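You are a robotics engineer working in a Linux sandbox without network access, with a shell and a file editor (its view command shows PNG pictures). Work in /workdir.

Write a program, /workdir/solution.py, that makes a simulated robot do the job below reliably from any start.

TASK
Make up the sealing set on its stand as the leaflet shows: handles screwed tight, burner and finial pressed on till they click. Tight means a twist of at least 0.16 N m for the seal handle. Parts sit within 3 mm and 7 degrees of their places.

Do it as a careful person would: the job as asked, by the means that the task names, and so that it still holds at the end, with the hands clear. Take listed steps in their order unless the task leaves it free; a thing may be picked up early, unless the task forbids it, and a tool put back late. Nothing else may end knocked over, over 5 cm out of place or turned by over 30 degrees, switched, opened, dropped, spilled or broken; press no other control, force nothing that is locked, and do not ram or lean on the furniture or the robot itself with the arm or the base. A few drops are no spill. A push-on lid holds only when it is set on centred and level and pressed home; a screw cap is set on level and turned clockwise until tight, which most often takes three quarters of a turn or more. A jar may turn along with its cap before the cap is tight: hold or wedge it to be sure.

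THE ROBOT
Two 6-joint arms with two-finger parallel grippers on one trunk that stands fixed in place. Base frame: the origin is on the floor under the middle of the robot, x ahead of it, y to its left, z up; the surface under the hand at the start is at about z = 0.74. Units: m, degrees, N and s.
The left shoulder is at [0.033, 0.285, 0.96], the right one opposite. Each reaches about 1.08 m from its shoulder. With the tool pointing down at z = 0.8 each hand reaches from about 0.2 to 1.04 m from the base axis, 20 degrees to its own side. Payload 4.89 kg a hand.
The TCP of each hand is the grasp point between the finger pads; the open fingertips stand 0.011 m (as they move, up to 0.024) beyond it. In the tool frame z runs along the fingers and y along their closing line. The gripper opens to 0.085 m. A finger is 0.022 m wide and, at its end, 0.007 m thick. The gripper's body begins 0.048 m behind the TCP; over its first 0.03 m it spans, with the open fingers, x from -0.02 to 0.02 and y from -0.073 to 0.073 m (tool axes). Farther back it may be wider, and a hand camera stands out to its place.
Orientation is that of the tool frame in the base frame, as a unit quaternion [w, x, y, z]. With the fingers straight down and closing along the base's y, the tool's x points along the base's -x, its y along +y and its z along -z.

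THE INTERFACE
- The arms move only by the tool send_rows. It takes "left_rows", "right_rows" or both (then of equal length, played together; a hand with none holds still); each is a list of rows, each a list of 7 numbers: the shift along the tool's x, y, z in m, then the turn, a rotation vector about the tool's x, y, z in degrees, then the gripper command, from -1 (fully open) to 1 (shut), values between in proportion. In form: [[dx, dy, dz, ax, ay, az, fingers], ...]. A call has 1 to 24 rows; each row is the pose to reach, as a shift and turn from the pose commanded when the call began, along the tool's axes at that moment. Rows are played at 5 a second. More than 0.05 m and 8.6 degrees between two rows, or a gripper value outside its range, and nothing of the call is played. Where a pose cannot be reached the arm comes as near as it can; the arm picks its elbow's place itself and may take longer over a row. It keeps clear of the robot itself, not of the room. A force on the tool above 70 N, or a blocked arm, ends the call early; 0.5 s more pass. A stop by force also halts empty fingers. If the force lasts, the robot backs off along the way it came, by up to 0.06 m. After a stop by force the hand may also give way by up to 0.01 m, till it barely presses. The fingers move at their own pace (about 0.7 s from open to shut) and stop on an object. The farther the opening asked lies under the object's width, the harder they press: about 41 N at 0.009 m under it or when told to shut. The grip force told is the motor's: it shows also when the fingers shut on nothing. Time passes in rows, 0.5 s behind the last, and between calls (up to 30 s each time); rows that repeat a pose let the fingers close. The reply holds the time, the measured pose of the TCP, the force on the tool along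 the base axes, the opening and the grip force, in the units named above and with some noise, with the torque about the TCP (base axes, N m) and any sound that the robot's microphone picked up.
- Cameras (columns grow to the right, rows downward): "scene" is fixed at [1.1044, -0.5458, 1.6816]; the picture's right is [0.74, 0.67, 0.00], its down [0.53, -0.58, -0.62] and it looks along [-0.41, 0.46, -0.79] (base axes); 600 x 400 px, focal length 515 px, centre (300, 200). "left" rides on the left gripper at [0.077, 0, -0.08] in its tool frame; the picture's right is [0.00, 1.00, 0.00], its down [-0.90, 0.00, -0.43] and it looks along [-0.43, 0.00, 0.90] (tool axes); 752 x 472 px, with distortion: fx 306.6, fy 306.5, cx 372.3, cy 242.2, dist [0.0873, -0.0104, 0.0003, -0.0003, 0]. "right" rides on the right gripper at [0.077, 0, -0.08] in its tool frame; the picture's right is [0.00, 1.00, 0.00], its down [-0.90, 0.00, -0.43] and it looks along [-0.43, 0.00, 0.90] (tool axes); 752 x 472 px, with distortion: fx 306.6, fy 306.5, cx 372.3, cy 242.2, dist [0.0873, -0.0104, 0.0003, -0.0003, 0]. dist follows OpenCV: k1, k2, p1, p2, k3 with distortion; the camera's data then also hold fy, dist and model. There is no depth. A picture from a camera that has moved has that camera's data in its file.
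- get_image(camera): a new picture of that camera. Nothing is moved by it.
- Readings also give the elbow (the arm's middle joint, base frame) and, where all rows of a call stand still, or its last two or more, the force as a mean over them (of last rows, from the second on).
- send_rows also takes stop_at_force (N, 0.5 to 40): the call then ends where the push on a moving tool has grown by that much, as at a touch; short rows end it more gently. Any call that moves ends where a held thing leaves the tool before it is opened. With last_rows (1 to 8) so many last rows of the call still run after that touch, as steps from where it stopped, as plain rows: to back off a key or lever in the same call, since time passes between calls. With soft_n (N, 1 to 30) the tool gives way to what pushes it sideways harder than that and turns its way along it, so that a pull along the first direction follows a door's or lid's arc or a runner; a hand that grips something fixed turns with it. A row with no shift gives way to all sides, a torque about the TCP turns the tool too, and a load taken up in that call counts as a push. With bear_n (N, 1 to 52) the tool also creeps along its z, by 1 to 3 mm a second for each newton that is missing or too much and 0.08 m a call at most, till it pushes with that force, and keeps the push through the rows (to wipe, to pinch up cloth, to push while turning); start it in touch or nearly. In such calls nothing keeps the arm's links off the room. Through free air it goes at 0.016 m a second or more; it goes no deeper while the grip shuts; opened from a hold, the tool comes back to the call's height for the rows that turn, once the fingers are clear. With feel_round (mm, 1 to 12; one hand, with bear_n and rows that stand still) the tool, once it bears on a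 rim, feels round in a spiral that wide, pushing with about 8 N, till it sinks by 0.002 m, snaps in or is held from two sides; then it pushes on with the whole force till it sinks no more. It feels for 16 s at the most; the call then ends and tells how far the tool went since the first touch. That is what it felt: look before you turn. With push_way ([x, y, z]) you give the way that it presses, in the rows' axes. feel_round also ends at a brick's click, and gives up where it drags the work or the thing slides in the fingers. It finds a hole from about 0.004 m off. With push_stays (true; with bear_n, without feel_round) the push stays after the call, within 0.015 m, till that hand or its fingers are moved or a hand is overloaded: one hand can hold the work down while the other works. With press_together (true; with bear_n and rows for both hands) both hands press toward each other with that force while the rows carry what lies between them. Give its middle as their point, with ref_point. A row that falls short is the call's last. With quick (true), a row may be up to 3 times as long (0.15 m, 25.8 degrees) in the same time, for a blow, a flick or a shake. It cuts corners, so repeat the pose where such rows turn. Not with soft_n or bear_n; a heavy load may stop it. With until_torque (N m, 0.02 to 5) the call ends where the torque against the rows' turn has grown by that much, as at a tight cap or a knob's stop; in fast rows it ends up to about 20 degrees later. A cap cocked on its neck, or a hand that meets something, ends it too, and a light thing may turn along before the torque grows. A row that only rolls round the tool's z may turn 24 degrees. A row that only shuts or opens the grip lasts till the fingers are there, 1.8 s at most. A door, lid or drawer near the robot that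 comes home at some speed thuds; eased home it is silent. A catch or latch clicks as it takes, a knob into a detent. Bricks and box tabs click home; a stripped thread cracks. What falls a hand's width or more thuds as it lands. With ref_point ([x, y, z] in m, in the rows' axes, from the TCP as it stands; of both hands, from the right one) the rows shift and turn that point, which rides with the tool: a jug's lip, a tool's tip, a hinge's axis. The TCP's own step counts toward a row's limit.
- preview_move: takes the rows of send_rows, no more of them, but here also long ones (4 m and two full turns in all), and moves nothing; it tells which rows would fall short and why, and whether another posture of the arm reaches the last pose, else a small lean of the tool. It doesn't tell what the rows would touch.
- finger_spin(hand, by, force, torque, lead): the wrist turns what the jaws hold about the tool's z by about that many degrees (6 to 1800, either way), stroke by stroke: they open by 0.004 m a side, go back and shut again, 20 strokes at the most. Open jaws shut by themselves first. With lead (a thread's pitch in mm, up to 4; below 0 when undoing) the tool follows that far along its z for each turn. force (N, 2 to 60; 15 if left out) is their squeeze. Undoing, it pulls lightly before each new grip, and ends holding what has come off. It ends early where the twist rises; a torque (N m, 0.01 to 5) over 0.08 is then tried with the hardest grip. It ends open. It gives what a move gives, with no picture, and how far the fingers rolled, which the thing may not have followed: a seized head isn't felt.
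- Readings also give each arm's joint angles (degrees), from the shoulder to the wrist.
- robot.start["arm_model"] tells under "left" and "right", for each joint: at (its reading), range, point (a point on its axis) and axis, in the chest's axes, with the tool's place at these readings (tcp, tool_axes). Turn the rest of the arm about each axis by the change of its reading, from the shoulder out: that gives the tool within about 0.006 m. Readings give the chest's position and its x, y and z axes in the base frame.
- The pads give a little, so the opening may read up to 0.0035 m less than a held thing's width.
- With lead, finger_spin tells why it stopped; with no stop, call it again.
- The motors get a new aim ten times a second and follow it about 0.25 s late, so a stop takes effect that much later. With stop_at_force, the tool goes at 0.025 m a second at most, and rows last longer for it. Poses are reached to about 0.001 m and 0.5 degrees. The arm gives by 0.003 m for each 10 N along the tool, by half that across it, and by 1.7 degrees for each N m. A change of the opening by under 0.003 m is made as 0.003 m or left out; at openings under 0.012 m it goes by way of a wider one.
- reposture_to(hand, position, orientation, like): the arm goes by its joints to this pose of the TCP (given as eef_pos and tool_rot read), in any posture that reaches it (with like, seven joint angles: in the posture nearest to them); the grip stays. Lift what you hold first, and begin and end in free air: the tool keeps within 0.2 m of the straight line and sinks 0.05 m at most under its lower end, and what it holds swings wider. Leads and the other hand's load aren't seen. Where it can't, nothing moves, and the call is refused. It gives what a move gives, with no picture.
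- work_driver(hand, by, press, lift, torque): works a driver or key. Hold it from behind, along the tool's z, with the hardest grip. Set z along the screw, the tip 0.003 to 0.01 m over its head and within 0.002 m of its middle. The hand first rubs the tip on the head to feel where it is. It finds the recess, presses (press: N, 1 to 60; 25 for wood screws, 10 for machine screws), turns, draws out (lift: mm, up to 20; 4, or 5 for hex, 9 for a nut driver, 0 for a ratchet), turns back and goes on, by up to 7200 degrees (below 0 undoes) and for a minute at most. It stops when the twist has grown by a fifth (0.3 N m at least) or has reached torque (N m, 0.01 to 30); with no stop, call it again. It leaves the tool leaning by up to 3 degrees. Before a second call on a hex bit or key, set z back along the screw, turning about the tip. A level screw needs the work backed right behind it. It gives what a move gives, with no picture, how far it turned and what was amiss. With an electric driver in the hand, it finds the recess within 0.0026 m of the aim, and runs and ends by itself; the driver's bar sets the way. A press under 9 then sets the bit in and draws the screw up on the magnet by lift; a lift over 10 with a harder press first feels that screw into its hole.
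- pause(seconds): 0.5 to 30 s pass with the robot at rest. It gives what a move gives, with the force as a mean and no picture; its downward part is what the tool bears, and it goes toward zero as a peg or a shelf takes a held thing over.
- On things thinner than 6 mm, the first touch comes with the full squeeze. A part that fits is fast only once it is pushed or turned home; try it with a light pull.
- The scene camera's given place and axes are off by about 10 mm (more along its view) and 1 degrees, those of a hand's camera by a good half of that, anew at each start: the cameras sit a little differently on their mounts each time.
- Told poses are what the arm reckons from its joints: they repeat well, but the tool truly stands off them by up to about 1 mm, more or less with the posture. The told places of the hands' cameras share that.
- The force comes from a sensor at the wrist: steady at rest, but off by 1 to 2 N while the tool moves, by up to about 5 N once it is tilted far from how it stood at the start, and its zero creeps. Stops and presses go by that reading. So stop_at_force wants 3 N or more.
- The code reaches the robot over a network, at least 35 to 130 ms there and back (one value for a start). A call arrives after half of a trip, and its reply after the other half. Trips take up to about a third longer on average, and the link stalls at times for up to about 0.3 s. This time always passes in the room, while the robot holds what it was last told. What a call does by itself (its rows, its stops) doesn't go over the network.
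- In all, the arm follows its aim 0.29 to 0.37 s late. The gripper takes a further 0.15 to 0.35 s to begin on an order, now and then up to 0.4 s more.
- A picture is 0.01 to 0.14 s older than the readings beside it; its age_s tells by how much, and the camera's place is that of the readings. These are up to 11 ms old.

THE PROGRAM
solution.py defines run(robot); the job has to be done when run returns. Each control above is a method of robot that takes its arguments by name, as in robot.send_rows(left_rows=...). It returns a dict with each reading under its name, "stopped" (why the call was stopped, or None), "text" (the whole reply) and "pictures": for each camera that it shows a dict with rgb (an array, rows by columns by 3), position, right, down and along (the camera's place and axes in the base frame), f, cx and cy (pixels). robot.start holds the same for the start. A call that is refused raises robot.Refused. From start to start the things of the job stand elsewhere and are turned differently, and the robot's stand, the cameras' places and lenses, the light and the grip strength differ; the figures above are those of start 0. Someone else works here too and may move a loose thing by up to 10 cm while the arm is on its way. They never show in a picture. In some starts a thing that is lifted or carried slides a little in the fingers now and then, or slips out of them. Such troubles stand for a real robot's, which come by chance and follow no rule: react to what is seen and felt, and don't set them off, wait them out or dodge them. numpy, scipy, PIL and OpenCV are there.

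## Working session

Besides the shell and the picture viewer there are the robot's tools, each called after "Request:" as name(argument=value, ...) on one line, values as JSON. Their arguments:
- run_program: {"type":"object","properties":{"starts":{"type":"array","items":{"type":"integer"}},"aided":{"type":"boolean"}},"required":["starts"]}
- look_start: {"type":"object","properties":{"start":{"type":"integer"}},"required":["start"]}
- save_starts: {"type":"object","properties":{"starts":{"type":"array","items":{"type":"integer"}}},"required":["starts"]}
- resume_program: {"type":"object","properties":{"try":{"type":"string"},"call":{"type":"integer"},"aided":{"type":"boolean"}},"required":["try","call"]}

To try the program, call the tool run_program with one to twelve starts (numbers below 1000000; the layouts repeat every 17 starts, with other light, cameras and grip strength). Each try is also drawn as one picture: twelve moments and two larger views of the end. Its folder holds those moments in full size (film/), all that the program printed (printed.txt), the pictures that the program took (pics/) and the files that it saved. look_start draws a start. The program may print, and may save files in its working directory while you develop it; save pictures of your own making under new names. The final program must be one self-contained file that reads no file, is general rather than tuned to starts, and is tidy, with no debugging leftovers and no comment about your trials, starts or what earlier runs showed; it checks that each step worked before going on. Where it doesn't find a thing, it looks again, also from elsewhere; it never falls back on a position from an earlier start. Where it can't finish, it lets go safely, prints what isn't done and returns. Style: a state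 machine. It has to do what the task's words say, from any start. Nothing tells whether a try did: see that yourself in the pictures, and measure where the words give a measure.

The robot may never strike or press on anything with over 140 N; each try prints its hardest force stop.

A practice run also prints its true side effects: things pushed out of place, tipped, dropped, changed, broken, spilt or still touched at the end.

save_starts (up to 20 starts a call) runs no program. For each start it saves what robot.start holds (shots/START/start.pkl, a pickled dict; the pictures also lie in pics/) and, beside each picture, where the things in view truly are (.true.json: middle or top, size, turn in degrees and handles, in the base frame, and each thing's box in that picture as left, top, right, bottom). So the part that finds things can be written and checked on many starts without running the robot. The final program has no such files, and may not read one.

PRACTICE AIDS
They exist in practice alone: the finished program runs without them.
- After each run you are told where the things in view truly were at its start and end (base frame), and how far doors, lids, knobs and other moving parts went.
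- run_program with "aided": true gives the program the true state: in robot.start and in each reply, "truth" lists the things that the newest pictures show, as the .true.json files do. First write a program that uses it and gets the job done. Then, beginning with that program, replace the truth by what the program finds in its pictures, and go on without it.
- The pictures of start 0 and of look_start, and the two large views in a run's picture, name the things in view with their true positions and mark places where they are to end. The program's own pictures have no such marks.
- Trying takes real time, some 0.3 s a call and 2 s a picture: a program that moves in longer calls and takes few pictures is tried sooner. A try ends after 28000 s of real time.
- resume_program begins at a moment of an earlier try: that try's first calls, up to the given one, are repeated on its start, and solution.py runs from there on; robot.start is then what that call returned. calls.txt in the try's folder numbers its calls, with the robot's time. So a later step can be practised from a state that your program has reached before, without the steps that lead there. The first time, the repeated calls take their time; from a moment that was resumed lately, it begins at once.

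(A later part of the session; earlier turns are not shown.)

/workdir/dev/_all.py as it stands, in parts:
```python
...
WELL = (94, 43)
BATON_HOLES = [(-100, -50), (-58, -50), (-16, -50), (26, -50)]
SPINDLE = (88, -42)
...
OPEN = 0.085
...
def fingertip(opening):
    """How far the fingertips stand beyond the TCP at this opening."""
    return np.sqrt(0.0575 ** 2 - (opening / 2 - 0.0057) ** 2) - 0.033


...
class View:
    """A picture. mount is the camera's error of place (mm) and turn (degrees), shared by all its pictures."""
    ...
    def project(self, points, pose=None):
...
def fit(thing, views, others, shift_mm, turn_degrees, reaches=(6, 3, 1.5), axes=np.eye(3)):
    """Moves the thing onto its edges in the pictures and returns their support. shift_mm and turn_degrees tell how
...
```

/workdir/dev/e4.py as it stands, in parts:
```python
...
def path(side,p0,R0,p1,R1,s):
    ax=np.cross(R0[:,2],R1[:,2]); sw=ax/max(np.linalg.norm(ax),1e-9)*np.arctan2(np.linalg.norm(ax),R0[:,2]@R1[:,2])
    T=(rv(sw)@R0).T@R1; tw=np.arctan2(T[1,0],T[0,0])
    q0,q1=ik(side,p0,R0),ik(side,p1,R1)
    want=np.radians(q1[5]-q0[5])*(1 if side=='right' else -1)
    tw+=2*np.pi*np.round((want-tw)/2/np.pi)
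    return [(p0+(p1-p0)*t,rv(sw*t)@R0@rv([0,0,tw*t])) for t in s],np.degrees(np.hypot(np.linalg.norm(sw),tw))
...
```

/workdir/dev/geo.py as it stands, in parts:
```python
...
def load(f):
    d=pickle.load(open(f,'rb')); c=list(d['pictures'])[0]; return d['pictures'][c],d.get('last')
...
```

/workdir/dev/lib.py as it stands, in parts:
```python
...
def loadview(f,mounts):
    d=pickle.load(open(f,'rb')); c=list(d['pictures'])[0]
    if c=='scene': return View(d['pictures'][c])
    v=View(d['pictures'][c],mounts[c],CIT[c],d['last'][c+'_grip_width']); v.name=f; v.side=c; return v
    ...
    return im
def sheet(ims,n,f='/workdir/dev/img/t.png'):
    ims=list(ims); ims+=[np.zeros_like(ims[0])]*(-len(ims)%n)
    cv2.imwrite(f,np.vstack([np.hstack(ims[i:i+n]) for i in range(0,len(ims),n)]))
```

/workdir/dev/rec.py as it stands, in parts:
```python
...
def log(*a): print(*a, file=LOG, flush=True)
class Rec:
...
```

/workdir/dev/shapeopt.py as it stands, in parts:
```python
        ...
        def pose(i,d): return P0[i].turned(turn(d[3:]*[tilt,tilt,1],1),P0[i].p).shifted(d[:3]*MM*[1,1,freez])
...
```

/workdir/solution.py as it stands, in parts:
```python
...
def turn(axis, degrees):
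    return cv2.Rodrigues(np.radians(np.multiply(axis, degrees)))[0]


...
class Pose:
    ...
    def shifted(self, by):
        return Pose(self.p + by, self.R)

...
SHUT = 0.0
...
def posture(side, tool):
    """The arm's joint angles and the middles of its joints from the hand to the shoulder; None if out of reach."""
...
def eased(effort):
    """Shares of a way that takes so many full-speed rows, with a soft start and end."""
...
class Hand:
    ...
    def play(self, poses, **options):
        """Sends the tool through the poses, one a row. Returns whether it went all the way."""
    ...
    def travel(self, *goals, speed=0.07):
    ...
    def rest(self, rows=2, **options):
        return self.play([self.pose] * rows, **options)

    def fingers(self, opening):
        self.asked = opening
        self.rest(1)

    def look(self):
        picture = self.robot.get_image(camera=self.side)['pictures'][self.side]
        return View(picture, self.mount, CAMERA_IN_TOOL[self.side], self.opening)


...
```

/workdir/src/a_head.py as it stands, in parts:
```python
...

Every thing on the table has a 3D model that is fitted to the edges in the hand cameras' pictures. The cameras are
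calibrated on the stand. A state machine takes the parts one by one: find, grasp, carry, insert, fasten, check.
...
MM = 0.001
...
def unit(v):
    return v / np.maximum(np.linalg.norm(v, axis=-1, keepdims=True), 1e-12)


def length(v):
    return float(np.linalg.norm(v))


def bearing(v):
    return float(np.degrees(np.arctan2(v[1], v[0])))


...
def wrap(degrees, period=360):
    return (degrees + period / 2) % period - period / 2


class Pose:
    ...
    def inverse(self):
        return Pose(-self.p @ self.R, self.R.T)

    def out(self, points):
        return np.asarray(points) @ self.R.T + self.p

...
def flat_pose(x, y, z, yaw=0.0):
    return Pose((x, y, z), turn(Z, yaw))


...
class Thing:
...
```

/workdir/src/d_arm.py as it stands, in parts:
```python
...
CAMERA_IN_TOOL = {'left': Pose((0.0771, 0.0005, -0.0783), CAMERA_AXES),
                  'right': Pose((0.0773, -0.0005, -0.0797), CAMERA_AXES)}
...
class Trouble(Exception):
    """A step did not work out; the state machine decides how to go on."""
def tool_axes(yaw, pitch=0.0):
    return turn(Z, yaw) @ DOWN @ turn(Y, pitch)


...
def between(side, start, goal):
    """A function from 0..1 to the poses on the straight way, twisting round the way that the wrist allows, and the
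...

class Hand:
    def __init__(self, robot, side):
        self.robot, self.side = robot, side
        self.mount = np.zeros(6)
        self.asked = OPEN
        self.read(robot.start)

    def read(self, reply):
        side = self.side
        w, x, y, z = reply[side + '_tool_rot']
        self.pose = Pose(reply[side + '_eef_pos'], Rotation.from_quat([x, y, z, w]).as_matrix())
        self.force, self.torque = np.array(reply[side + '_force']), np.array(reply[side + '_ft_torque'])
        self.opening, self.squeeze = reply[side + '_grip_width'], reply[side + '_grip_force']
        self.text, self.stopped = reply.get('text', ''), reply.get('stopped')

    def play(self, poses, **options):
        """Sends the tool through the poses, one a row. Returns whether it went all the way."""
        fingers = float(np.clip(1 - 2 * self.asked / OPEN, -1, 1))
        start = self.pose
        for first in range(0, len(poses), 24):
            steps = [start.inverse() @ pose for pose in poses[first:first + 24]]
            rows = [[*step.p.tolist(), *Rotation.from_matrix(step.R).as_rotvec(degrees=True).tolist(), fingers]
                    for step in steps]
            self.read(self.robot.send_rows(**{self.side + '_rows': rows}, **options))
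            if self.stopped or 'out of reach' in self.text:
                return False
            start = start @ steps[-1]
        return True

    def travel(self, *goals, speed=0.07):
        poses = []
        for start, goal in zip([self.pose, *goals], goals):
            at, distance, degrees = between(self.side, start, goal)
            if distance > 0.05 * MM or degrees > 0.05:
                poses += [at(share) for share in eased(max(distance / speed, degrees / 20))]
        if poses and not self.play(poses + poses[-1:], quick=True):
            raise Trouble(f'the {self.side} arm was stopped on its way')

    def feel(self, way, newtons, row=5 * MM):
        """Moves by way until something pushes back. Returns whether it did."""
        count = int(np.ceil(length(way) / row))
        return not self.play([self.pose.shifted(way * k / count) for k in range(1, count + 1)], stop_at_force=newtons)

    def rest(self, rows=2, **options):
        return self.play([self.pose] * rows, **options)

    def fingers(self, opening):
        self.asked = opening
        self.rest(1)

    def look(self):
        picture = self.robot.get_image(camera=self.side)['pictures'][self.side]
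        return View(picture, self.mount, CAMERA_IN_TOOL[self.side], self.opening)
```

```bash
cd /workdir; cat runs/009_start1/log.txt | cut -c1-420
```

```text
#1 t=2.5 send_r r 9 q p=[ 741.8 -307.4  827.6] F=[0.1, -0.2, 0.1] T=[0.01, -0.01, -0.01] w=35.6/0.0
#2 picture right
fit (0.95333331823349, 150) [-0.2  -0.18  0.  ]
#3 t=4.5 send_r r 6 q p=[ 741.9 -308.4  784.9] F=[0.2, -0.5, 0.3] T=[0.09, 0.02, 0.0] w=35.6/0.1
#4 t=6.0 send_r r 1 {} p=[ 741.9 -308.5  784.9] F=[0.4, -0.4, 0.6] T=[0.06, 0.04, 0.0] w=26.0/51.2
#5 picture right
#6 t=10.0 send_r r 15 q p=[702.  -47.6 812.3] F=[-0.1, -0.2, -1.7] T=[0.03, -0.03, 0.01] w=26.0/50.4
#7 picture right
stand (1.0, 143) [ 0.05 -0.17 -0.36]
inhand (0.918367326259613, 147) [-0.14 -0.46  0.  ]
err [-1.07 -0.13  4.65]
#8 t=11.3 send_r r 2 q p=[703.5 -47.6 812.2] F=[-0.1, -0.4, -1.2] T=[0.06, -0.04, -0.01] w=26.0/51.1
#9 t=13.1 send_r r 6 {'stop_at_force': 6} p=[703.6 -47.8 794. ] F=[0.4, -0.1, -0.2] T=[0.03, 0.02, -0.01] w=26.0/50.5 stopped in row 6 (right hand): the force on the tool changed by as much as was asked; the commanded pose now lies on the row's line, as far along as the tool got
depth 14.011630323572554
#10 t=14.2 send_r r 2 {} p=[703.6 -47.8 794. ] F=[0.3, -0.5, 0.2] T=[0.02, 0.03, -0.01] w=26.0/50.7
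#11 picture right
#12 t=15.6 send_r r 1 {} p=[703.6 -47.8 794. ] F=[0.1, 0.1, 0.0] T=[-0.02, 0.0, -0.01] w=33.9/0.1
#13 t=16.9 send_r r 3 q p=[703.3 -47.6 844.2] F=[0.2, 0.2, -0.7] T=[-0.03, -0.01, -0.03] w=33.9/0.0
#14 picture right
#15 t=20.5 send_r r 14 q p=[ 742.9 -368.   828.2] F=[0.4, 0.0, 0.0] T=[0.01, 0.02, -0.01] w=37.2/0.1
#16 picture right
fit (0.9729565978050232, 151) [ 0.1  -0.23  0.  ]
#17 t=22.6 send_r r 6 q p=[ 743.  -368.1  784.9] F=[0.1, -0.4, 0.0] T=[0.04, 0.0, -0.01] w=37.2/0.0
#18 t=23.9 send_r r 1 {} p=[ 743.  -368.1  785. ] F=[0.4, -0.4, -0.4] T=[0.05, 0.03, -0.01] w=26.0/50.5
#19 picture right
#20 t=27.9 send_r r 16 q p=[642.3 -47.7 810.1] F=[0.2, -0.1, -1.4] T=[0.03, 0.01, 0.01] w=26.0/50.6
#21 picture right
stand (0.9939393997192383, 165) [-0.1   0.03 -0.03]
inhand (0.9455782175064087, 147) [-0.15  0.05  0.  ]
err [ 1.31 -0.2   2.37]
#22 t=29.1 send_r r 2 q p=[642.3 -47.8 810.2] F=[0.3, -0.1, -1.4] T=[0.03, 0.03, 0.01] w=26.0/50.9
#23 t=30.3 send_r r 6 {'stop_at_force': 6} p=[641.6 -47.5 806.2] F=[0.1, -0.4, -2.0] T=[0.08, 0.06, -0.03] w=26.0/51.2 stopped in row 3 (right hand): the force on the tool changed by as much as was asked; the commanded pose now lies on the row's line, as far along as the tool got
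depth 1.8116303235725661
#24 picture right
#25 t=38.2 send_r r 4 {'bear_n': 10, 'feel_round': 4} p=[640.  -48.7 794.4] F=[-0.2, 0.4, -0.9] T=[0.08, 0.08, -0.03] w=26.0/50.5 the right tool went since the first touch: [-0.0014, -0.0006, 0.0002] stopped in row 4 (right hand): it sank and bears again, or is held from two sides; the commanded pose is now the measured one
depth 13.611630323572598
#26 t=39.4 send_r r 6 {'stop_at_force': 6} p=[640.1 -48.6 794.4] F=[0.4, 0.0, -0.4] T=[0.08, 0.05, -0.04] w=26.0/51.1 stopped in row 3 (right hand): the force on the tool changed by as much as was asked; the commanded pose now lies on the row's line, as far along as the tool got
depth 13.611630323572598
#27 t=40.5 send_r r 2 {} p=[640.1 -48.6 794.4] F=[0.2, -0.3, -0.4] T=[0.05, 0.02, -0.04] w=26.0/50.6
#28 picture right
#29 t=41.9 send_r r 1 {} p=[640.1 -48.6 794.4] F=[-0.1, -0.2, -0.7] T=[0.04, 0.0, -0.04] w=33.9/0.1
#30 t=43.2 send_r r 3 q p=[639.9 -48.8 844. ] F=[0.3, -0.7, -1.1] T=[0.1, 0.02, -0.03] w=33.9/0.0
#31 picture right
#32 t=46.8 send_r r 14 q p=[ 675.7 -308.9  791.1] F=[0.0, -0.4, 0.2] T=[0.05, 0.0, -0.02] w=31.1/0.0
#33 picture right
fit (0.9245834946632385, 105) [-0.31 -0.51  0.  ]
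#34 t=48.4 send_r r 4 q p=[ 675.7 -309.2  771.4] F=[-0.1, -0.2, -0.3] T=[0.05, -0.01, 0.0] w=31.1/0.1
#35 t=49.9 send_r r 1 {} p=[ 675.7 -309.2  771.5] F=[-0.1, -0.2, 0.1] T=[0.06, -0.03, 0.0] w=20.7/50.4
#36 picture right
#37 t=53.7 send_r r 15 q p=[704.2 -48.2 834.2] F=[0.2, -0.6, -0.4] T=[0.11, 0.01, -0.01] w=20.7/50.9
#38 picture right
stand (0.8529411554336548, 170) [-0.16 -0.24  0.05]
inhand (0.9428571462631226, 105) [0.04 0.13 0.  ]
err [ 1.7  -0.85  4.72]
#39 t=55.0 send_r r 2 q p=[702.5 -46.9 834.1] F=[0.3, -0.5, -0.6] T=[0.08, 0.01, 0.0] w=20.7/51.0
#40 t=57.1 send_r r 6 {'stop_at_force': 6} p=[702.9 -47.6 806.6] F=[0.1, -0.4, 0.9] T=[0.02, 0.03, 0.0] w=20.7/50.6 stopped in row 6 (right hand): the force on the tool changed by as much as was asked; the commanded pose now lies on the row's line, as far along as the tool got
depth 22.67620597512343
#41 t=58.2 send_r r 2 {} p=[702.8 -47.6 806.6] F=[0.3, -0.3, 0.0] T=[0.04, 0.02, 0.01] w=20.7/50.8
#42 picture right
#43 t=59.7 send_r r 1 {} p=[702.9 -47.6 806.6] F=[0.2, -0.5, -0.2] T=[0.05, 0.02, 0.0] w=29.7/0.1
#44 t=61.0 send_r r 3 q p=[702.4 -47.7 856.7] F=[0.1, -0.5, -0.7] T=[0.08, 0.01, -0.02] w=29.7/0.0
#45 picture right
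#46 t=64.6 send_r r 14 q p=[ 677.7 -369.2  791.6] F=[-0.1, -0.7, -0.5] T=[0.11, -0.05, 0.0] w=29.7/0.0
#47 picture right
fit (0.942474365234375, 105) [ 0.08 -0.37  0.  ]
#48 t=66.2 send_r r 4 q p=[ 677.  -369.2  771.8] F=[0.1, -0.5, -0.7] T=[0.06, 0.01, 0.0] w=29.7/0.2
#49 t=67.7 send_r r 1 {} p=[ 677.1 -369.2  772. ] F=[-0.2, -0.3, -0.3] T=[0.06, -0.03, 0.0] w=20.7/50.9
#50 picture right
#51 t=71.7 send_r r 16 q p=[643.1 -47.6 833.1] F=[-0.2, -0.2, -0.6] T=[0.01, -0.04, 0.0] w=20.7/50.9
#52 picture right
stand (0.8678405284881592, 217) [ 0.1  -0.09 -0.09]
inhand (0.9238095283508301, 105) [-0.    0.07  0.  ]
err [2.26 0.14 3.08]
#53 t=73.0 send_r r 2 q p=[642.  -47.9 832.9] F=[0.1, -0.1, -0.6] T=[0.02, 0.0, -0.01] w=20.7/50.7
#54 t=75.0 send_r r 6 {'stop_at_force': 6} p=[641.9 -48.  806.9] F=[-0.6, -0.3, 0.9] T=[0.04, -0.06, -0.02] w=20.7/50.8 stopped in row 6 (right hand): the force on the tool changed by as much as was asked; the commanded pose now lies on the row's line, as far along as the tool got
depth 22.376205975123465
#55 t=76.1 send_r r 2 {} p=[641.9 -48.1 806.9] F=[-0.2, -0.4, 0.3] T=[0.06, -0.01, -0.02] w=20.7/51.0
#56 picture right
#57 t=77.6 send_r r 1 {} p=[641.9 -48.1 806.9] F=[-0.2, -0.4, -0.1] T=[0.05, -0.03, -0.02] w=29.7/0.1
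#58 t=78.9 send_r r 3 q p=[642.  -48.1 857.2] F=[-0.1, -0.4, -1.7] T=[0.08, -0.02, -0.03] w=29.7/0.2
#59 picture right
#60 t=82.3 send_r r 13 q p=[ 609.  -310.5  846.8] F=[0.4, -0.3, -0.1] T=[0.04, 0.04, 0.0] w=36.7/0.1
#61 picture right
fit (0.9055117964744568, 127) [-0.7   0.32  0.  ]
#62 t=84.1 send_r r 5 q p=[ 608.4 -311.1  813.4] F=[-0.3, -0.1, -0.2] T=[0.01, -0.05, 0.0] w=36.7/0.1
#63 t=85.4 send_r r 1 {} p=[ 608.3 -311.1  813.6] F=[-0.2, -0.3, 0.0] T=[0.03, -0.06, 0.0] w=27.7/50.6
#64 picture right
#65 t=89.2 send_r r 15 q p=[702.5 -47.7 874.6] F=[0.1, -0.5, -0.5] T=[0.09, -0.02, -0.01] w=27.7/50.7
#66 picture right
stand (0.8718306422233582, 181) [ 0.11  0.18 -0.11]
inhand (0.7625899314880371, 139) [0.3  0.56 0.  ]
err [ 0.04 -0.25  3.04]
#67 t=90.5 send_r r 2 q p=[702.5 -47.7 874.7] F=[0.1, -0.6, -0.7] T=[0.1, -0.03, -0.01] w=27.7/50.6
#68 t=91.8 send_r r 6 {'stop_at_force': 6} p=[703.5 -46.9 868.1] F=[0.2, -0.5, 1.3] T=[0.1, -0.04, -0.03] w=27.7/50.5 stopped in row 4 (right hand): the force on the tool changed by as much as was asked; the commanded pose now lies on the row's line, as far along as the tool got
depth 2.8454041276750885
#69 picture right
#70 t=109.2 send_r r 4 {'bear_n': 10, 'feel_round': 4} p=[703.  -47.5 866.4] F=[0.4, 0.5, 5.0] T=[0.1, -0.04, 0.02] w=27.7/51.0 the right tool went since the first touch: [-0.0005, -0.0003, -0.0016]
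depth 4.545404127675123
#71 t=110.2 send_r r 6 {'stop_at_force': 6} p=[703.2 -47.4 866.5] F=[0.4, 0.2, 0.8] T=[0.04, -0.07, -0.03] w=27.7/50.2 stopped in row 2 (right hand): the force on the tool changed by as much as was asked; the commanded pose now lies on the row's line, as far along as the tool got
depth 4.445404127675023
#72 t=111.3 send_r r 2 {} p=[703.4 -47.5 866.5] F=[0.4, -0.2, -0.3] T=[-0.08, -0.12, 0.0] w=27.7/50.7
#73 picture right
#74 t=163.5 finger r 0 {'by': 720, 'force': 20, 'torque': 0.2, 'lead': 1.5} p=[703.2 -46.8 864.5] F=[0.2, -0.7, -0.4] T=[0.09, 0.0, -0.02] w=40.9/0.1 fingers rolled: 720.0 strokes: 6
depth 6.445404127675025
#75 picture right
#76 t=164.8 send_r r 1 {} p=[703.2 -46.8 864.5] F=[0.2, -0.8, -0.4] T=[0.1, -0.01, -0.02] w=34.7/0.2
#77 t=166.1 send_r r 3 q p=[703.3 -47.  914.8] F=[-0.1, -0.3, -1.0] T=[0.04, -0.03, -0.05] w=34.7/0.0
#78 picture right
```

```bash
cd /workdir; cat > dev/vs.py <<'E'
"""vs.py run ids... [-c x0,y0,x1,y1] [-z zoom] [-n cols]: sheet of recorded views"""
import sys,pickle,cv2,numpy as np,glob
a=sys.argv[1:]; opt={'-c':'0,0,752,472','-z':'1','-n':'0'}
for k in list(opt):
    if k in a: i=a.index(k); opt[k]=a[i+1]; del a[i:i+2]
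x0,y0,x1,y1=map(int,opt['-c'].split(',')); z=float(opt['-z']); ims=[]
for n in a[1:]:
    d=pickle.load(open(f'/workdir/runs/{a[0]}/v{int(n):03d}.pkl','rb')); im=list(d['pictures'].values())[0]['rgb'][:,:,::-1]
    c=np.zeros((472,752,3),np.uint8); c[:im.shape[0],:im.shape[1]]=im
    im=cv2.resize(c[y0:y1,x0:x1],None,fx=z,fy=z,interpolation=cv2.INTER_CUBIC); cv2.putText(im,n,(3,16),0,.6,(255,0,255),2); ims.append(im)
n=int(opt['-n']) or max(1,min(len(ims),1900//ims[0].shape[1])); ims+=[ims[0]*0]*(-len(ims)%n)
cv2.imwrite('/workdir/dev/img/t.png',np.vstack([np.hstack(ims[i:i+n]) for i in range(0,len(ims),n)]))
E
python dev/vs.py 009_start1 7 38 59 66 73 75 78 64 -c 240,170,500,440 -z 1.7
```

```text
(no output)
```

View /workdir/dev/img/t.png

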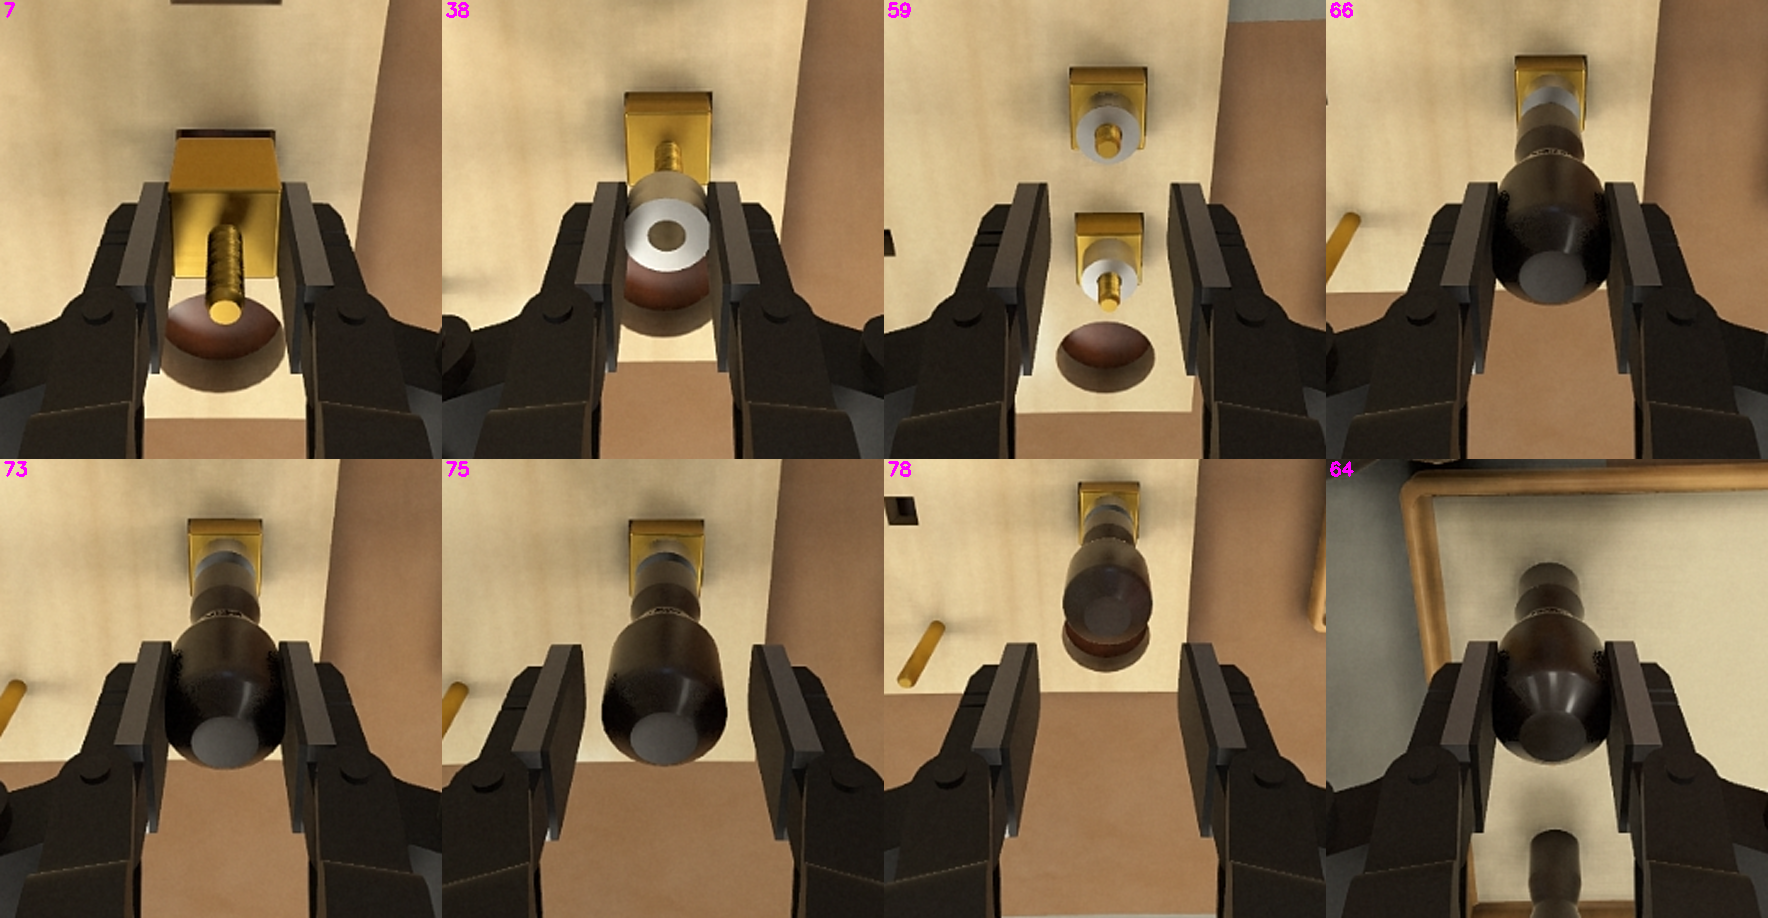

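```bash
cd /workdir; cat > dev/e7.py <<'E'
def run(robot):
    robot = Rec(robot)
    H = Hand(robot, 'right'); H.asked = 0.035
    def q6(): return posture('right', H.pose)[0][5]
    for k in range(7):
        a = q6(); log('q6', a, robot.last['right_joint angles'])
        back = -160 - a
        H.play([H.pose @ Pose(R=turn(Z, back * s)) for s in np.r_[eased(abs(back) / 24), 1]])
        H.look()
        H.fingers(SHUT)
        n = 16
        ok = H.play([H.pose @ Pose([0, 0, 1e-3 * 20 * i / 360], turn(Z, 20 * i)) for i in range(1, n + 1)], until_torque=0.1)
        if not ok:
            H.rest(2)
            for i in range(8):
                H.play([H.pose @ Pose(R=turn(Z, 3))] * 3)
                if abs(H.torque[2]) > .4: break
            H.fingers(0.035); H.look()
            break
        H.fingers(0.035)
    H.travel(H.pose.shifted(Z * .05)); H.look()
E
cat src/*.py dev/rec.py dev/e7.py > solution.py; sed -n 74,77p runs/009_start1/calls.txt | cut -c1-150
```

```text
74 163.5 s finger_spin
75 163.6 s get_image
76 164.8 s send_rows
77 166.1 s send_rows
```

Request:
resume_program(try="009_start1", call=76)

```text
start 1: the program ran to its end; ended at 235 s after 37 calls; force stops 0; side effects: none; picture: runs/010_start1/film.png
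truly, at the start (base frame, m): sealing stand middle [0.677, -0.092, 0.777], turned 0.0 degrees; seal die middle [0.744, -0.428, 0.769], turned 97.0 degrees; seal ferrule middle [0.678, -0.429, 0.751], turned 91.0 degrees; seal die middle [0.743, -0.368, 0.769], turned 86.0 degrees; seal ferrule middle [0.677, -0.369, 0.751], turned 91.0 degrees; seal die middle [0.742, -0.308, 0.769], turned 94.0 degrees; seal ferrule middle [0.676, -0.309, 0.751], turned 91.0 degrees; spirit lamp middle [0.663, 0.102, 0.769], turned 93.0 degrees; lamp snuffer middle [0.642, 0.227, 0.758], turned 91.0 degrees; ribbon spool middle [0.721, 0.176, 0.753], turned 91.0 degrees; ribbon spool middle [0.734, 0.303, 0.748], turned 25.0 degrees; wax baton middle [0.571, 0.227, 0.79], turned 91.0 degrees; wax baton middle [0.573, 0.143, 0.79], turned 91.0 degrees; wax baton middle [0.574, 0.101, 0.79], turned 91.0 degrees; wax baton middle [0.572, 0.185, 0.79], turned 91.0 degrees; seal handle middle [0.61, -0.431, 0.779], turned 91.0 degrees
truly, at the end (base frame, m): sealing stand middle [0.677, -0.092, 0.777], turned 0.0 degrees; seal die middle [0.744, -0.428, 0.769], turned 97.0 degrees; seal ferrule middle [0.678, -0.429, 0.751], turned 91.0 degrees; seal die middle [0.641, -0.048, 0.778], turned 90.0 degrees; seal ferrule middle [0.642, -0.048, 0.786], turned 91.0 degrees; seal die middle [0.703, -0.047, 0.778], turned 88.0 degrees; seal ferrule middle [0.702, -0.047, 0.786], turned 88.0 degrees; spirit lamp middle [0.663, 0.102, 0.769], turned 93.0 degrees; lamp snuffer middle [0.642, 0.227, 0.758], turned 91.0 degrees; ribbon spool middle [0.721, 0.176, 0.753], turned 91.0 degrees; ribbon spool middle [0.734, 0.303, 0.748], turned 25.0 degrees; wax baton middle [0.571, 0.227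, 0.79], turned 91.0 degrees; wax baton middle [0.573, 0.143, 0.79], turned 91.0 degrees; wax baton middle [0.574, 0.101, 0.79], turned 91.0 degrees; wax baton middle [0.572, 0.185, 0.79], turned 91.0 degrees; seal handle middle [0.61, -0.431, 0.779], turned 91.0 degrees
```

```bash
cd /workdir; cat runs/010*/log.txt | cut -c1-300
```

```text
q6 19.973463311448402 [19.9, 41.0, 0.0, 75.5, 117.0, 90.4, 20.0]
#1 t=167.7 send_r r 11 {} p=[703.2 -46.9 864.2] F=[0.1, -0.4, -0.5] T=[0.05, 0.0, 0.0] w=34.7/0.0
#2 picture right
#3 t=169.3 send_r r 1 {} p=[703.2 -46.9 864.4] F=[0.0, -0.6, 0.0] T=[0.09, -0.01, 0.0] w=27.7/51.2
#4 t=173.6 send_r r 16 {'until_torque': 0.1} p=[703.  -47.2 863.3] F=[-1.1, 0.6, -0.5] T=[0.17, 0.15, 0.02] w=27.7/50.5
#5 t=175.1 send_r r 1 {} p=[703.5 -47.4 863.2] F=[-0.1, 0.0, -0.8] T=[0.01, -0.04, -0.01] w=34.7/0.1
q6 159.89097668704994 [19.9, 41.1, 0.0, 75.5, 117.0, 90.6, 159.9]
#6 t=179.2 send_r r 17 {} p=[703.3 -47.2 863.5] F=[0.1, -0.2, -0.8] T=[0.02, -0.01, 0.0] w=34.7/0.0
#7 picture right
#8 t=180.7 send_r r 1 {} p=[703.3 -47.2 863.6] F=[0.2, 0.0, -0.5] T=[0.06, 0.02, 0.0] w=27.7/50.7
#9 t=185.0 send_r r 16 {'until_torque': 0.1} p=[703.1 -47.  862.7] F=[-2.2, -0.1, -0.6] T=[0.1, 0.18, 0.0] w=27.7/50.4
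#10 t=186.3 send_r r 1 {} p=[703.2 -47.  862.7] F=[-0.1, -0.5, -0.8] T=[0.09, -0.01, -0.01] w=34.7/0.1
q6 159.9291412857634 [19.9, 41.2, 0.0, 75.4, 117.0, 90.5, 159.9]
#11 t=190.4 send_r r 17 {} p=[703.1 -46.9 862.7] F=[-0.1, -0.2, -0.7] T=[0.05, -0.05, -0.01] w=34.7/0.1
#12 picture right
#13 t=191.8 send_r r 1 {} p=[703.1 -46.9 862.7] F=[0.0, -0.3, -0.5] T=[0.07, -0.05, -0.01] w=27.7/50.7
#14 t=196.9 send_r r 16 {'until_torque': 0.1} p=[703.3 -47.3 861.4] F=[-0.9, 0.9, -0.5] T=[0.29, 0.17, 0.01] w=27.7/50.6
#15 t=198.4 send_r r 1 {} p=[703.1 -47.1 861.5] F=[-0.1, -0.4, -0.5] T=[0.04, -0.01, -0.02] w=34.7/0.0
q6 160.0275654445196 [19.8, 41.3, 0.0, 75.4, 116.8, 90.2, 160.0]
#16 t=202.6 send_r r 17 {} p=[703.3 -47.2 861.5] F=[0.5, -0.2, -0.8] T=[0.05, 0.05, -0.02] w=34.7/0.1
#17 picture right
#18 t=204.2 send_r r 1 {} p=[703.3 -47.2 861.7] F=[0.4, -0.3, -0.7] T=[0.08, 0.04, -0.01] w=27.7/50.3
#19 t=209.3 send_r r 16 {'until_torque': 0.1} p=[703.1 -47.1 860.6] F=[-2.5, 1.1, -0.8] T=[0.14, 0.18, 0.0] w=27.7/50.7
#20 t=210.6 send_r r 1 {} p=[703.1 -47.1 860.7] F=[-0.2, 0.0, -1.0] T=[-0.01, -0.05, -0.02] w=34.7/0.0
q6 159.98961621989804 [19.7, 41.2, 0.0, 75.7, 117.3, 90.1, 159.9]
#21 t=214.7 send_r r 17 {} p=[703.1 -47.  860.7] F=[0.2, 0.0, -0.7] T=[0.02, 0.0, -0.02] w=34.7/0.1
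#22 picture right
#23 t=216.1 send_r r 1 {} p=[703.1 -47.1 860.8] F=[0.0, -0.5, -0.7] T=[0.08, -0.04, -0.02] w=27.7/50.8
#24 t=220.2 send_r r 16 {'until_torque': 0.1} p=[703.  -47.4 860.2] F=[0.2, -0.3, -0.3] T=[0.14, 0.0, -0.15] w=27.7/50.8 stopped in row 10 (right hand): the torque grew by the amount asked; the commanded pose is now the measured one
#25 t=221.3 send_r r 2 {} p=[702.9 -47.4 860.2] F=[0.3, 0.1, -0.8] T=[0.09, -0.06, -0.11] w=27.7/51.1
#26 t=222.7 send_r r 3 {} p=[702.8 -47.1 860.3] F=[-1.0, -0.1, -0.2] T=[0.07, -0.07, -0.01] w=27.7/50.6
#27 t=223.9 send_r r 3 {} p=[702.9 -47.2 860.2] F=[0.2, -0.3, -0.4] T=[-0.04, -0.08, 0.11] w=27.7/51.0
#28 t=225.2 send_r r 3 {} p=[702.8 -47.2 860.2] F=[-0.4, -0.5, -0.2] T=[0.03, -0.02, 0.2] w=27.7/50.5
#29 t=226.6 send_r r 3 {} p=[702.7 -47.2 860.2] F=[0.2, -0.1, -0.8] T=[-0.01, 0.02, 0.21] w=27.7/50.8
#30 t=227.9 send_r r 3 {} p=[702.7 -47.2 860.2] F=[0.2, 0.0, -0.9] T=[0.0, 0.03, 0.26] w=27.7/50.8
#31 t=229.2 send_r r 3 {} p=[702.7 -47.2 860.2] F=[0.7, -0.4, -0.5] T=[0.02, 0.08, 0.31] w=27.2/50.6
#32 t=230.5 send_r r 3 {} p=[702.7 -47.2 860.2] F=[0.0, -0.5, -0.7] T=[0.04, -0.04, 0.32] w=27.2/50.4
#33 t=231.8 send_r r 3 {} p=[702.7 -47.2 860.3] F=[0.3, -0.2, -0.7] T=[0.01, 0.0, 0.39] w=27.2/50.7
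#34 t=233.1 send_r r 1 {} p=[702.7 -47.2 860.3] F=[0.1, -0.2, -0.7] T=[0.02, -0.01, -0.01] w=34.7/0.0
#35 picture right
#36 t=234.5 send_r r 3 q p=[702.7 -47.5 910.2] F=[0.1, 0.1, -1.0] T=[-0.01, -0.01, -0.02] w=34.7/0.1
#37 picture right
```

```bash
cd /workdir
python - <<'E'
s=open('/workdir/src/d_arm.py').read()
a=s.index("class Hand:")
s=s[:a]+'''class Hand:
    """One arm. pose is where its tool is measured to be, aim where it was told to go."""

    def __init__(self, robot, side):
        self.robot, self.side = robot, side
        self.mount = np.zeros(6)
        self.asked = OPEN
        self.read(robot.start)

    def read(self, reply):
        side = self.side
        w, x, y, z = reply[side + '_tool_rot']
        self.aim = self.pose = Pose(reply[side + '_eef_pos'], Rotation.from_quat([x, y, z, w]).as_matrix())
        self.force, self.torque = np.array(reply[side + '_force']), np.array(reply[side + '_ft_torque'])
        self.opening, self.squeeze = reply[side + '_grip_width'], reply[side + '_grip_force']
        self.text, self.stopped = reply.get('text', ''), reply.get('stopped')

    def play(self, poses, **options):
        """Sends the tool through the poses, one a row. Returns whether it went all the way."""
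        fingers = float(np.clip(1 - 2 * self.asked / OPEN, -1, 1))
        for first in range(0, len(poses), 24):
            batch = poses[first:first + 24]
            steps = [self.aim.inverse() @ pose for pose in batch]
            rows = [[*step.p.tolist(), *Rotation.from_matrix(step.R).as_rotvec(degrees=True).tolist(), fingers]
                    for step in steps]
            self.read(self.robot.send_rows(**{self.side + '_rows': rows}, **options))
            if self.stopped or 'out of reach' in self.text:
                return False
            if 'bear_n' not in options:
                self.aim = batch[-1]
        return True

    def travel(self, *goals, speed=0.07):
        poses = []
        for start, goal in zip([self.aim, *goals], goals):
            at, distance, degrees = between(self.side, start, goal)
            if distance > 0.05 * MM or degrees > 0.05:
                poses += [at(share) for share in eased(max(distance / speed, degrees / 20))]
        if poses and not self.play(poses + poses[-1:], quick=True):
            raise Trouble(f'the {self.side} arm was stopped on its way')

    def feel(self, way, newtons, row=5 * MM):
        """Moves by way until something pushes back. Returns whether it did."""
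        start, count = self.aim, int(np.ceil(length(way) / row))
        if self.play([start.shifted(way * k / count) for k in range(1, count + 1)], stop_at_force=newtons):
            return False
        if "row's line" in self.text:
            self.aim = start.shifted(unit(way) * ((self.pose.p - start.p) @ unit(way)))
        return True

    def rest(self, rows=2, **options):
        return self.play([self.aim] * rows, **options)

    def fingers(self, opening):
        self.asked = opening
        self.rest(1)

    def look(self):
        picture = self.robot.get_image(camera=self.side)['pictures'][self.side]
        return View(picture, self.mount, CAMERA_IN_TOOL[self.side], self.opening)
'''
open('/workdir/src/d_arm.py','w').write(s)
E
python - <<'E'
import sys; sys.path.insert(0,'/workdir/dev')
from lib import *
M=pickle.load(open('dev/cal.pkl','rb'))[1][0]
V=[loadview(f'runs/007_start1/L{i}.pkl',M) for i in (0,2)]
p=least_squares(lambda x:V[0].project(np.r_[x,.755])-[439,281],[.7,.3]).x
t=Thing('finial',flat_pose(*p,.74)); print(fit(t,V,[],(5,5,0),(0,0,0)),t.pose.p*1000)
E
cat > dev/e6.py <<'E'
def run(robot):
    robot = Rec(robot)
    M, p, R = pickle.load(open('/workdir/dev/cal.pkl', 'rb'))[1]
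    stand = Thing('stand', Pose(p, R))
    H = Hand(robot, 'right'); H.travel(H.aim.shifted([0, -.2, .08]))
    H = Hand(robot, 'left'); H.mount[:] = M['left']
    def tool(at, yaw, tip, w): return Pose(np.array(at) + Z * (tip * MM + fingertip(w * MM)), tool_axes(yaw))
    def job(kind, start, yaw, tip, w, seat, entry, yaw2, off=(0, 0), press=False):
        log('==', kind)
        t = Thing(kind, start)
        H.asked = (w + 10) * MM
        g = tool(t.pose.p, yaw, tip, w)
        H.travel(Pose([*H.aim.p[:2], max(H.aim.p[2], .9)], H.aim.R), Pose([*g.p[:2], .9], g.R), g.shifted(Z * (t.shape.height + 0.01 - tip * MM)))
        v = H.look(); log('fit', fit(t, [v], [], (3, 3, 0), (0, 0, 3 * ('baton' in kind))), (t.pose.p - start.p) * 1000)
        if 'baton' in kind: yaw = wrap(bearing(t.pose.R[:, 0]) - yaw, 90) + yaw
        g = tool(t.pose.p, yaw, tip, w)
        H.travel(Pose([*g.p[:2], H.aim.p[2]], g.R), g, speed=.03)
        H.fingers(SHUT); H.look()
        held = H.pose.inverse() @ t.pose
        target = tool(stand.pose.out(np.array([*seat, entry]) * MM + [*np.multiply(off, MM), 0]), bearing(R[:, 0]) + yaw2, tip, w)
        h = .87 + tip * MM
        H.travel(Pose([*H.aim.p[:2], h], H.aim.R), Pose([*target.p[:2], h], target.R), target.shifted(Z * 4 * MM))
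        v = H.look()
        s2 = stand.at(stand.pose); t.pose = v.tool @ held; v.carried = [t]
        log('stand', fit(s2, [v], [], (2, 2, 1), (.2, .2, .5), (3, 2, 1.5)), (s2.pose.p - stand.pose.p) * 1000)
        p0 = t.pose.p; log('inhand', fit(t, [v], [], (1, 1, 0), (0, 0, 0)), (t.pose.p - p0) * 1000)
        err = t.pose.p - s2.pose.out(np.array([*seat, entry]) * MM); log('err', err * 1000)
        H.travel(Pose(v.tool.p + (np.array([*off, 0]) * MM - err) * [1, 1, 0], H.aim.R)); log('aim', H.aim.p * 1000)
        hit = H.feel(-Z * 0.05, 6); log('depth', (target.p[2] - H.pose.p[2]) * 1000)
        if target.p[2] - H.pose.p[2] < 2 * MM:
            H.look(); H.rest(4, bear_n=10, feel_round=3); log('depth', (target.p[2] - H.pose.p[2]) * 1000)
            H.feel(-Z * 0.05, 6); log('depth', (target.p[2] - H.pose.p[2]) * 1000)
        H.look()
        if press:
            for i in range(14):
                H.play([H.aim.shifted(-Z * 1.2 * MM)] * 3)
                if H.force[2] > 42: break
            H.look()
            H.travel(H.aim.shifted(Z * H.force[2] * .3 * MM)); log('depth', (target.p[2] - H.pose.p[2]) * 1000)
            H.look()
        H.fingers((w + 8) * MM)
        H.travel(H.aim.shifted(Z * .05)); H.look()
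    job('lamp', flat_pose(.663, .102, .745), 90, 17, 43, WELL, 28, 0)
    job('burner', flat_pose(.6428, .170, .745), 90, 2, 25, WELL, 14 + 49, 0, press=True)
    job('snuffer', flat_pose(.642, .227, .745), 90, 8, 18.6, WELL, 14 + 40 + 29, 0)
    job('green spool', flat_pose(.721, .176, .745), 0, 2, 42, SPINDLE, 74, 0)
    job('red spool', flat_pose(.734, .303, .74), 90, 2, 42, SPINDLE, 74, 0) if 0 else None
    job('red spool', flat_pose(.734, .303, .74), 50, 9, 42, SPINDLE, 74, 0) if 0 else None
    job('finial', flat_pose(.787, .306, .74), 0, 3, 17.4, SPINDLE, 74, 0, press=True) if 0 else None
    job('red baton', flat_pose(.571, .227, .745, 91), 90, 65, 12, BATON_HOLES[0], 28, 0)
    job('finial', flat_pose(FX, FY, .74), 0, 3, 17.4, SPINDLE, 74, 0, press=True)
E
```

```text
(0.9591836929321289, 147) [787.7  307.95 740.  ]
```

```bash
cd /workdir; python - <<'E'
s=open('dev/e6.py').read(); s=s[:s.index("    job('lamp'")]
s+='''    job('lamp', flat_pose(.663, .102, .745), 90, 17, 43, WELL, 28, 0)
    job('burner', flat_pose(.6428, .170, .745), 0, 2, 25, WELL, 14 + 49, 0, press=True)
    job('snuffer', flat_pose(.642, .227, .745), 0, 8, 18.6, WELL, 14 + 40 + 29, 0)
    job('green spool', flat_pose(.721, .176, .745), 0, 2, 42, SPINDLE, 74, 90)
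    job('red spool', flat_pose(.734, .303, .74), 90, 2, 42, SPINDLE, 74, 90)
    job('finial', flat_pose(.7877, .308, .74), 0, 3, 17.4, SPINDLE, 74, 90, press=True)
    job('red baton', flat_pose(.571, .227, .745, 91), 90, 65, 12, BATON_HOLES[0], 28, 0)
    job('blue baton', flat_pose(.572, .185, .745, 91), 90, 65, 12, BATON_HOLES[3], 28, 0, (0, 1.0))
'''
open('dev/e6.py','w').write(s)
E
cat src/*.py dev/rec.py dev/e6.py > solution.py
```

```text
(no output)
```

Request:
run_program(starts=[1])

```text
start 1: the program crashed; ended at 184 s after 135 calls; force stops 0; side effects: none; picture: runs/011_start1/film.png
truly, at the start (base frame, m): sealing stand middle [0.677, -0.092, 0.777], turned 0.0 degrees; seal die middle [0.744, -0.428, 0.769], turned 97.0 degrees; seal ferrule middle [0.678, -0.429, 0.751], turned 91.0 degrees; seal die middle [0.743, -0.368, 0.769], turned 86.0 degrees; seal ferrule middle [0.677, -0.369, 0.751], turned 91.0 degrees; seal die middle [0.742, -0.308, 0.769], turned 94.0 degrees; seal ferrule middle [0.676, -0.309, 0.751], turned 91.0 degrees; spirit lamp middle [0.663, 0.102, 0.769], turned 93.0 degrees; lamp snuffer middle [0.642, 0.227, 0.758], turned 91.0 degrees; ribbon spool middle [0.721, 0.176, 0.753], turned 91.0 degrees; ribbon spool middle [0.734, 0.303, 0.748], turned 25.0 degrees; wax baton middle [0.571, 0.227, 0.79], turned 91.0 degrees; wax baton middle [0.573, 0.143, 0.79], turned 91.0 degrees; wax baton middle [0.574, 0.101, 0.79], turned 91.0 degrees; wax baton middle [0.572, 0.185, 0.79], turned 91.0 degrees; seal handle middle [0.61, -0.431, 0.779], turned 91.0 degrees
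truly, at the end (base frame, m): sealing stand middle [0.677, -0.092, 0.777], turned 0.0 degrees; seal die middle [0.744, -0.428, 0.769], turned 97.0 degrees; seal ferrule middle [0.678, -0.429, 0.751], turned 91.0 degrees; seal die middle [0.743, -0.368, 0.769], turned 86.0 degrees; seal ferrule middle [0.677, -0.369, 0.751], turned 91.0 degrees; seal die middle [0.742, -0.308, 0.769], turned 94.0 degrees; seal ferrule middle [0.676, -0.309, 0.751], turned 91.0 degrees; spirit lamp middle [0.771, -0.048, 0.778], turned 4.0 degrees; lamp snuffer middle [0.771, -0.048, 0.822], turned 92.0 degrees; ribbon spool middle [0.766, -0.134, 0.776], turned -174.0 degrees; ribbon spool middle [0.765, -0.134, 0.793], turned 22.0 degrees; wax baton middle [0.578, -0.143, 0.799], turned 0.0 degrees; wax baton middle [0.573, 0.143, 0.79], turned 91.0 degrees; wax baton middle [0.574, 0.101, 0.79], turned 91.0 degrees; wax baton middle [0.566, 0.184, 0.79], turned 91.0 degrees; seal handle middle [0.61, -0.431, 0.779], turned 91.0 degrees
Traceback (most recent call last):
  File "solution.py", line 732, in run
    job('blue baton', flat_pose(.572, .185, .745, 91), 90, 65, 12, BATON_HOLES[3], 28, 0, (0, 1.0))
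    ~~~^^^^^^^^^^^^^^^^^^^^^^^^^^^^^^^^^^^^^^^^^^^^^^^^^^^^^^^^^^^^^^^^^^^^^^^^^^^^^^^^^^^^^^^^^^^^
  File "solution.py", line 704, in job
    H.travel(Pose([*H.aim.p[:2], h], H.aim.R), Pose([*target.p[:2], h], target.R), target.shifted(Z * 4 * MM))
    ~~~~~~~~^^^^^^^^^^^^^^^^^^^^^^^^^^^^^^^^^^^^^^^^^^^^^^^^^^^^^^^^^^^^^^^^^^^^^^^^^^^^^^^^^^^^^^^^^^^^^^^^^^
  File "solution.py", line 638, in travel
    raise Trouble(f'the {self.side} arm was stopped on its way')
<run_path>.Trouble: the left arm was stopped on its way
```

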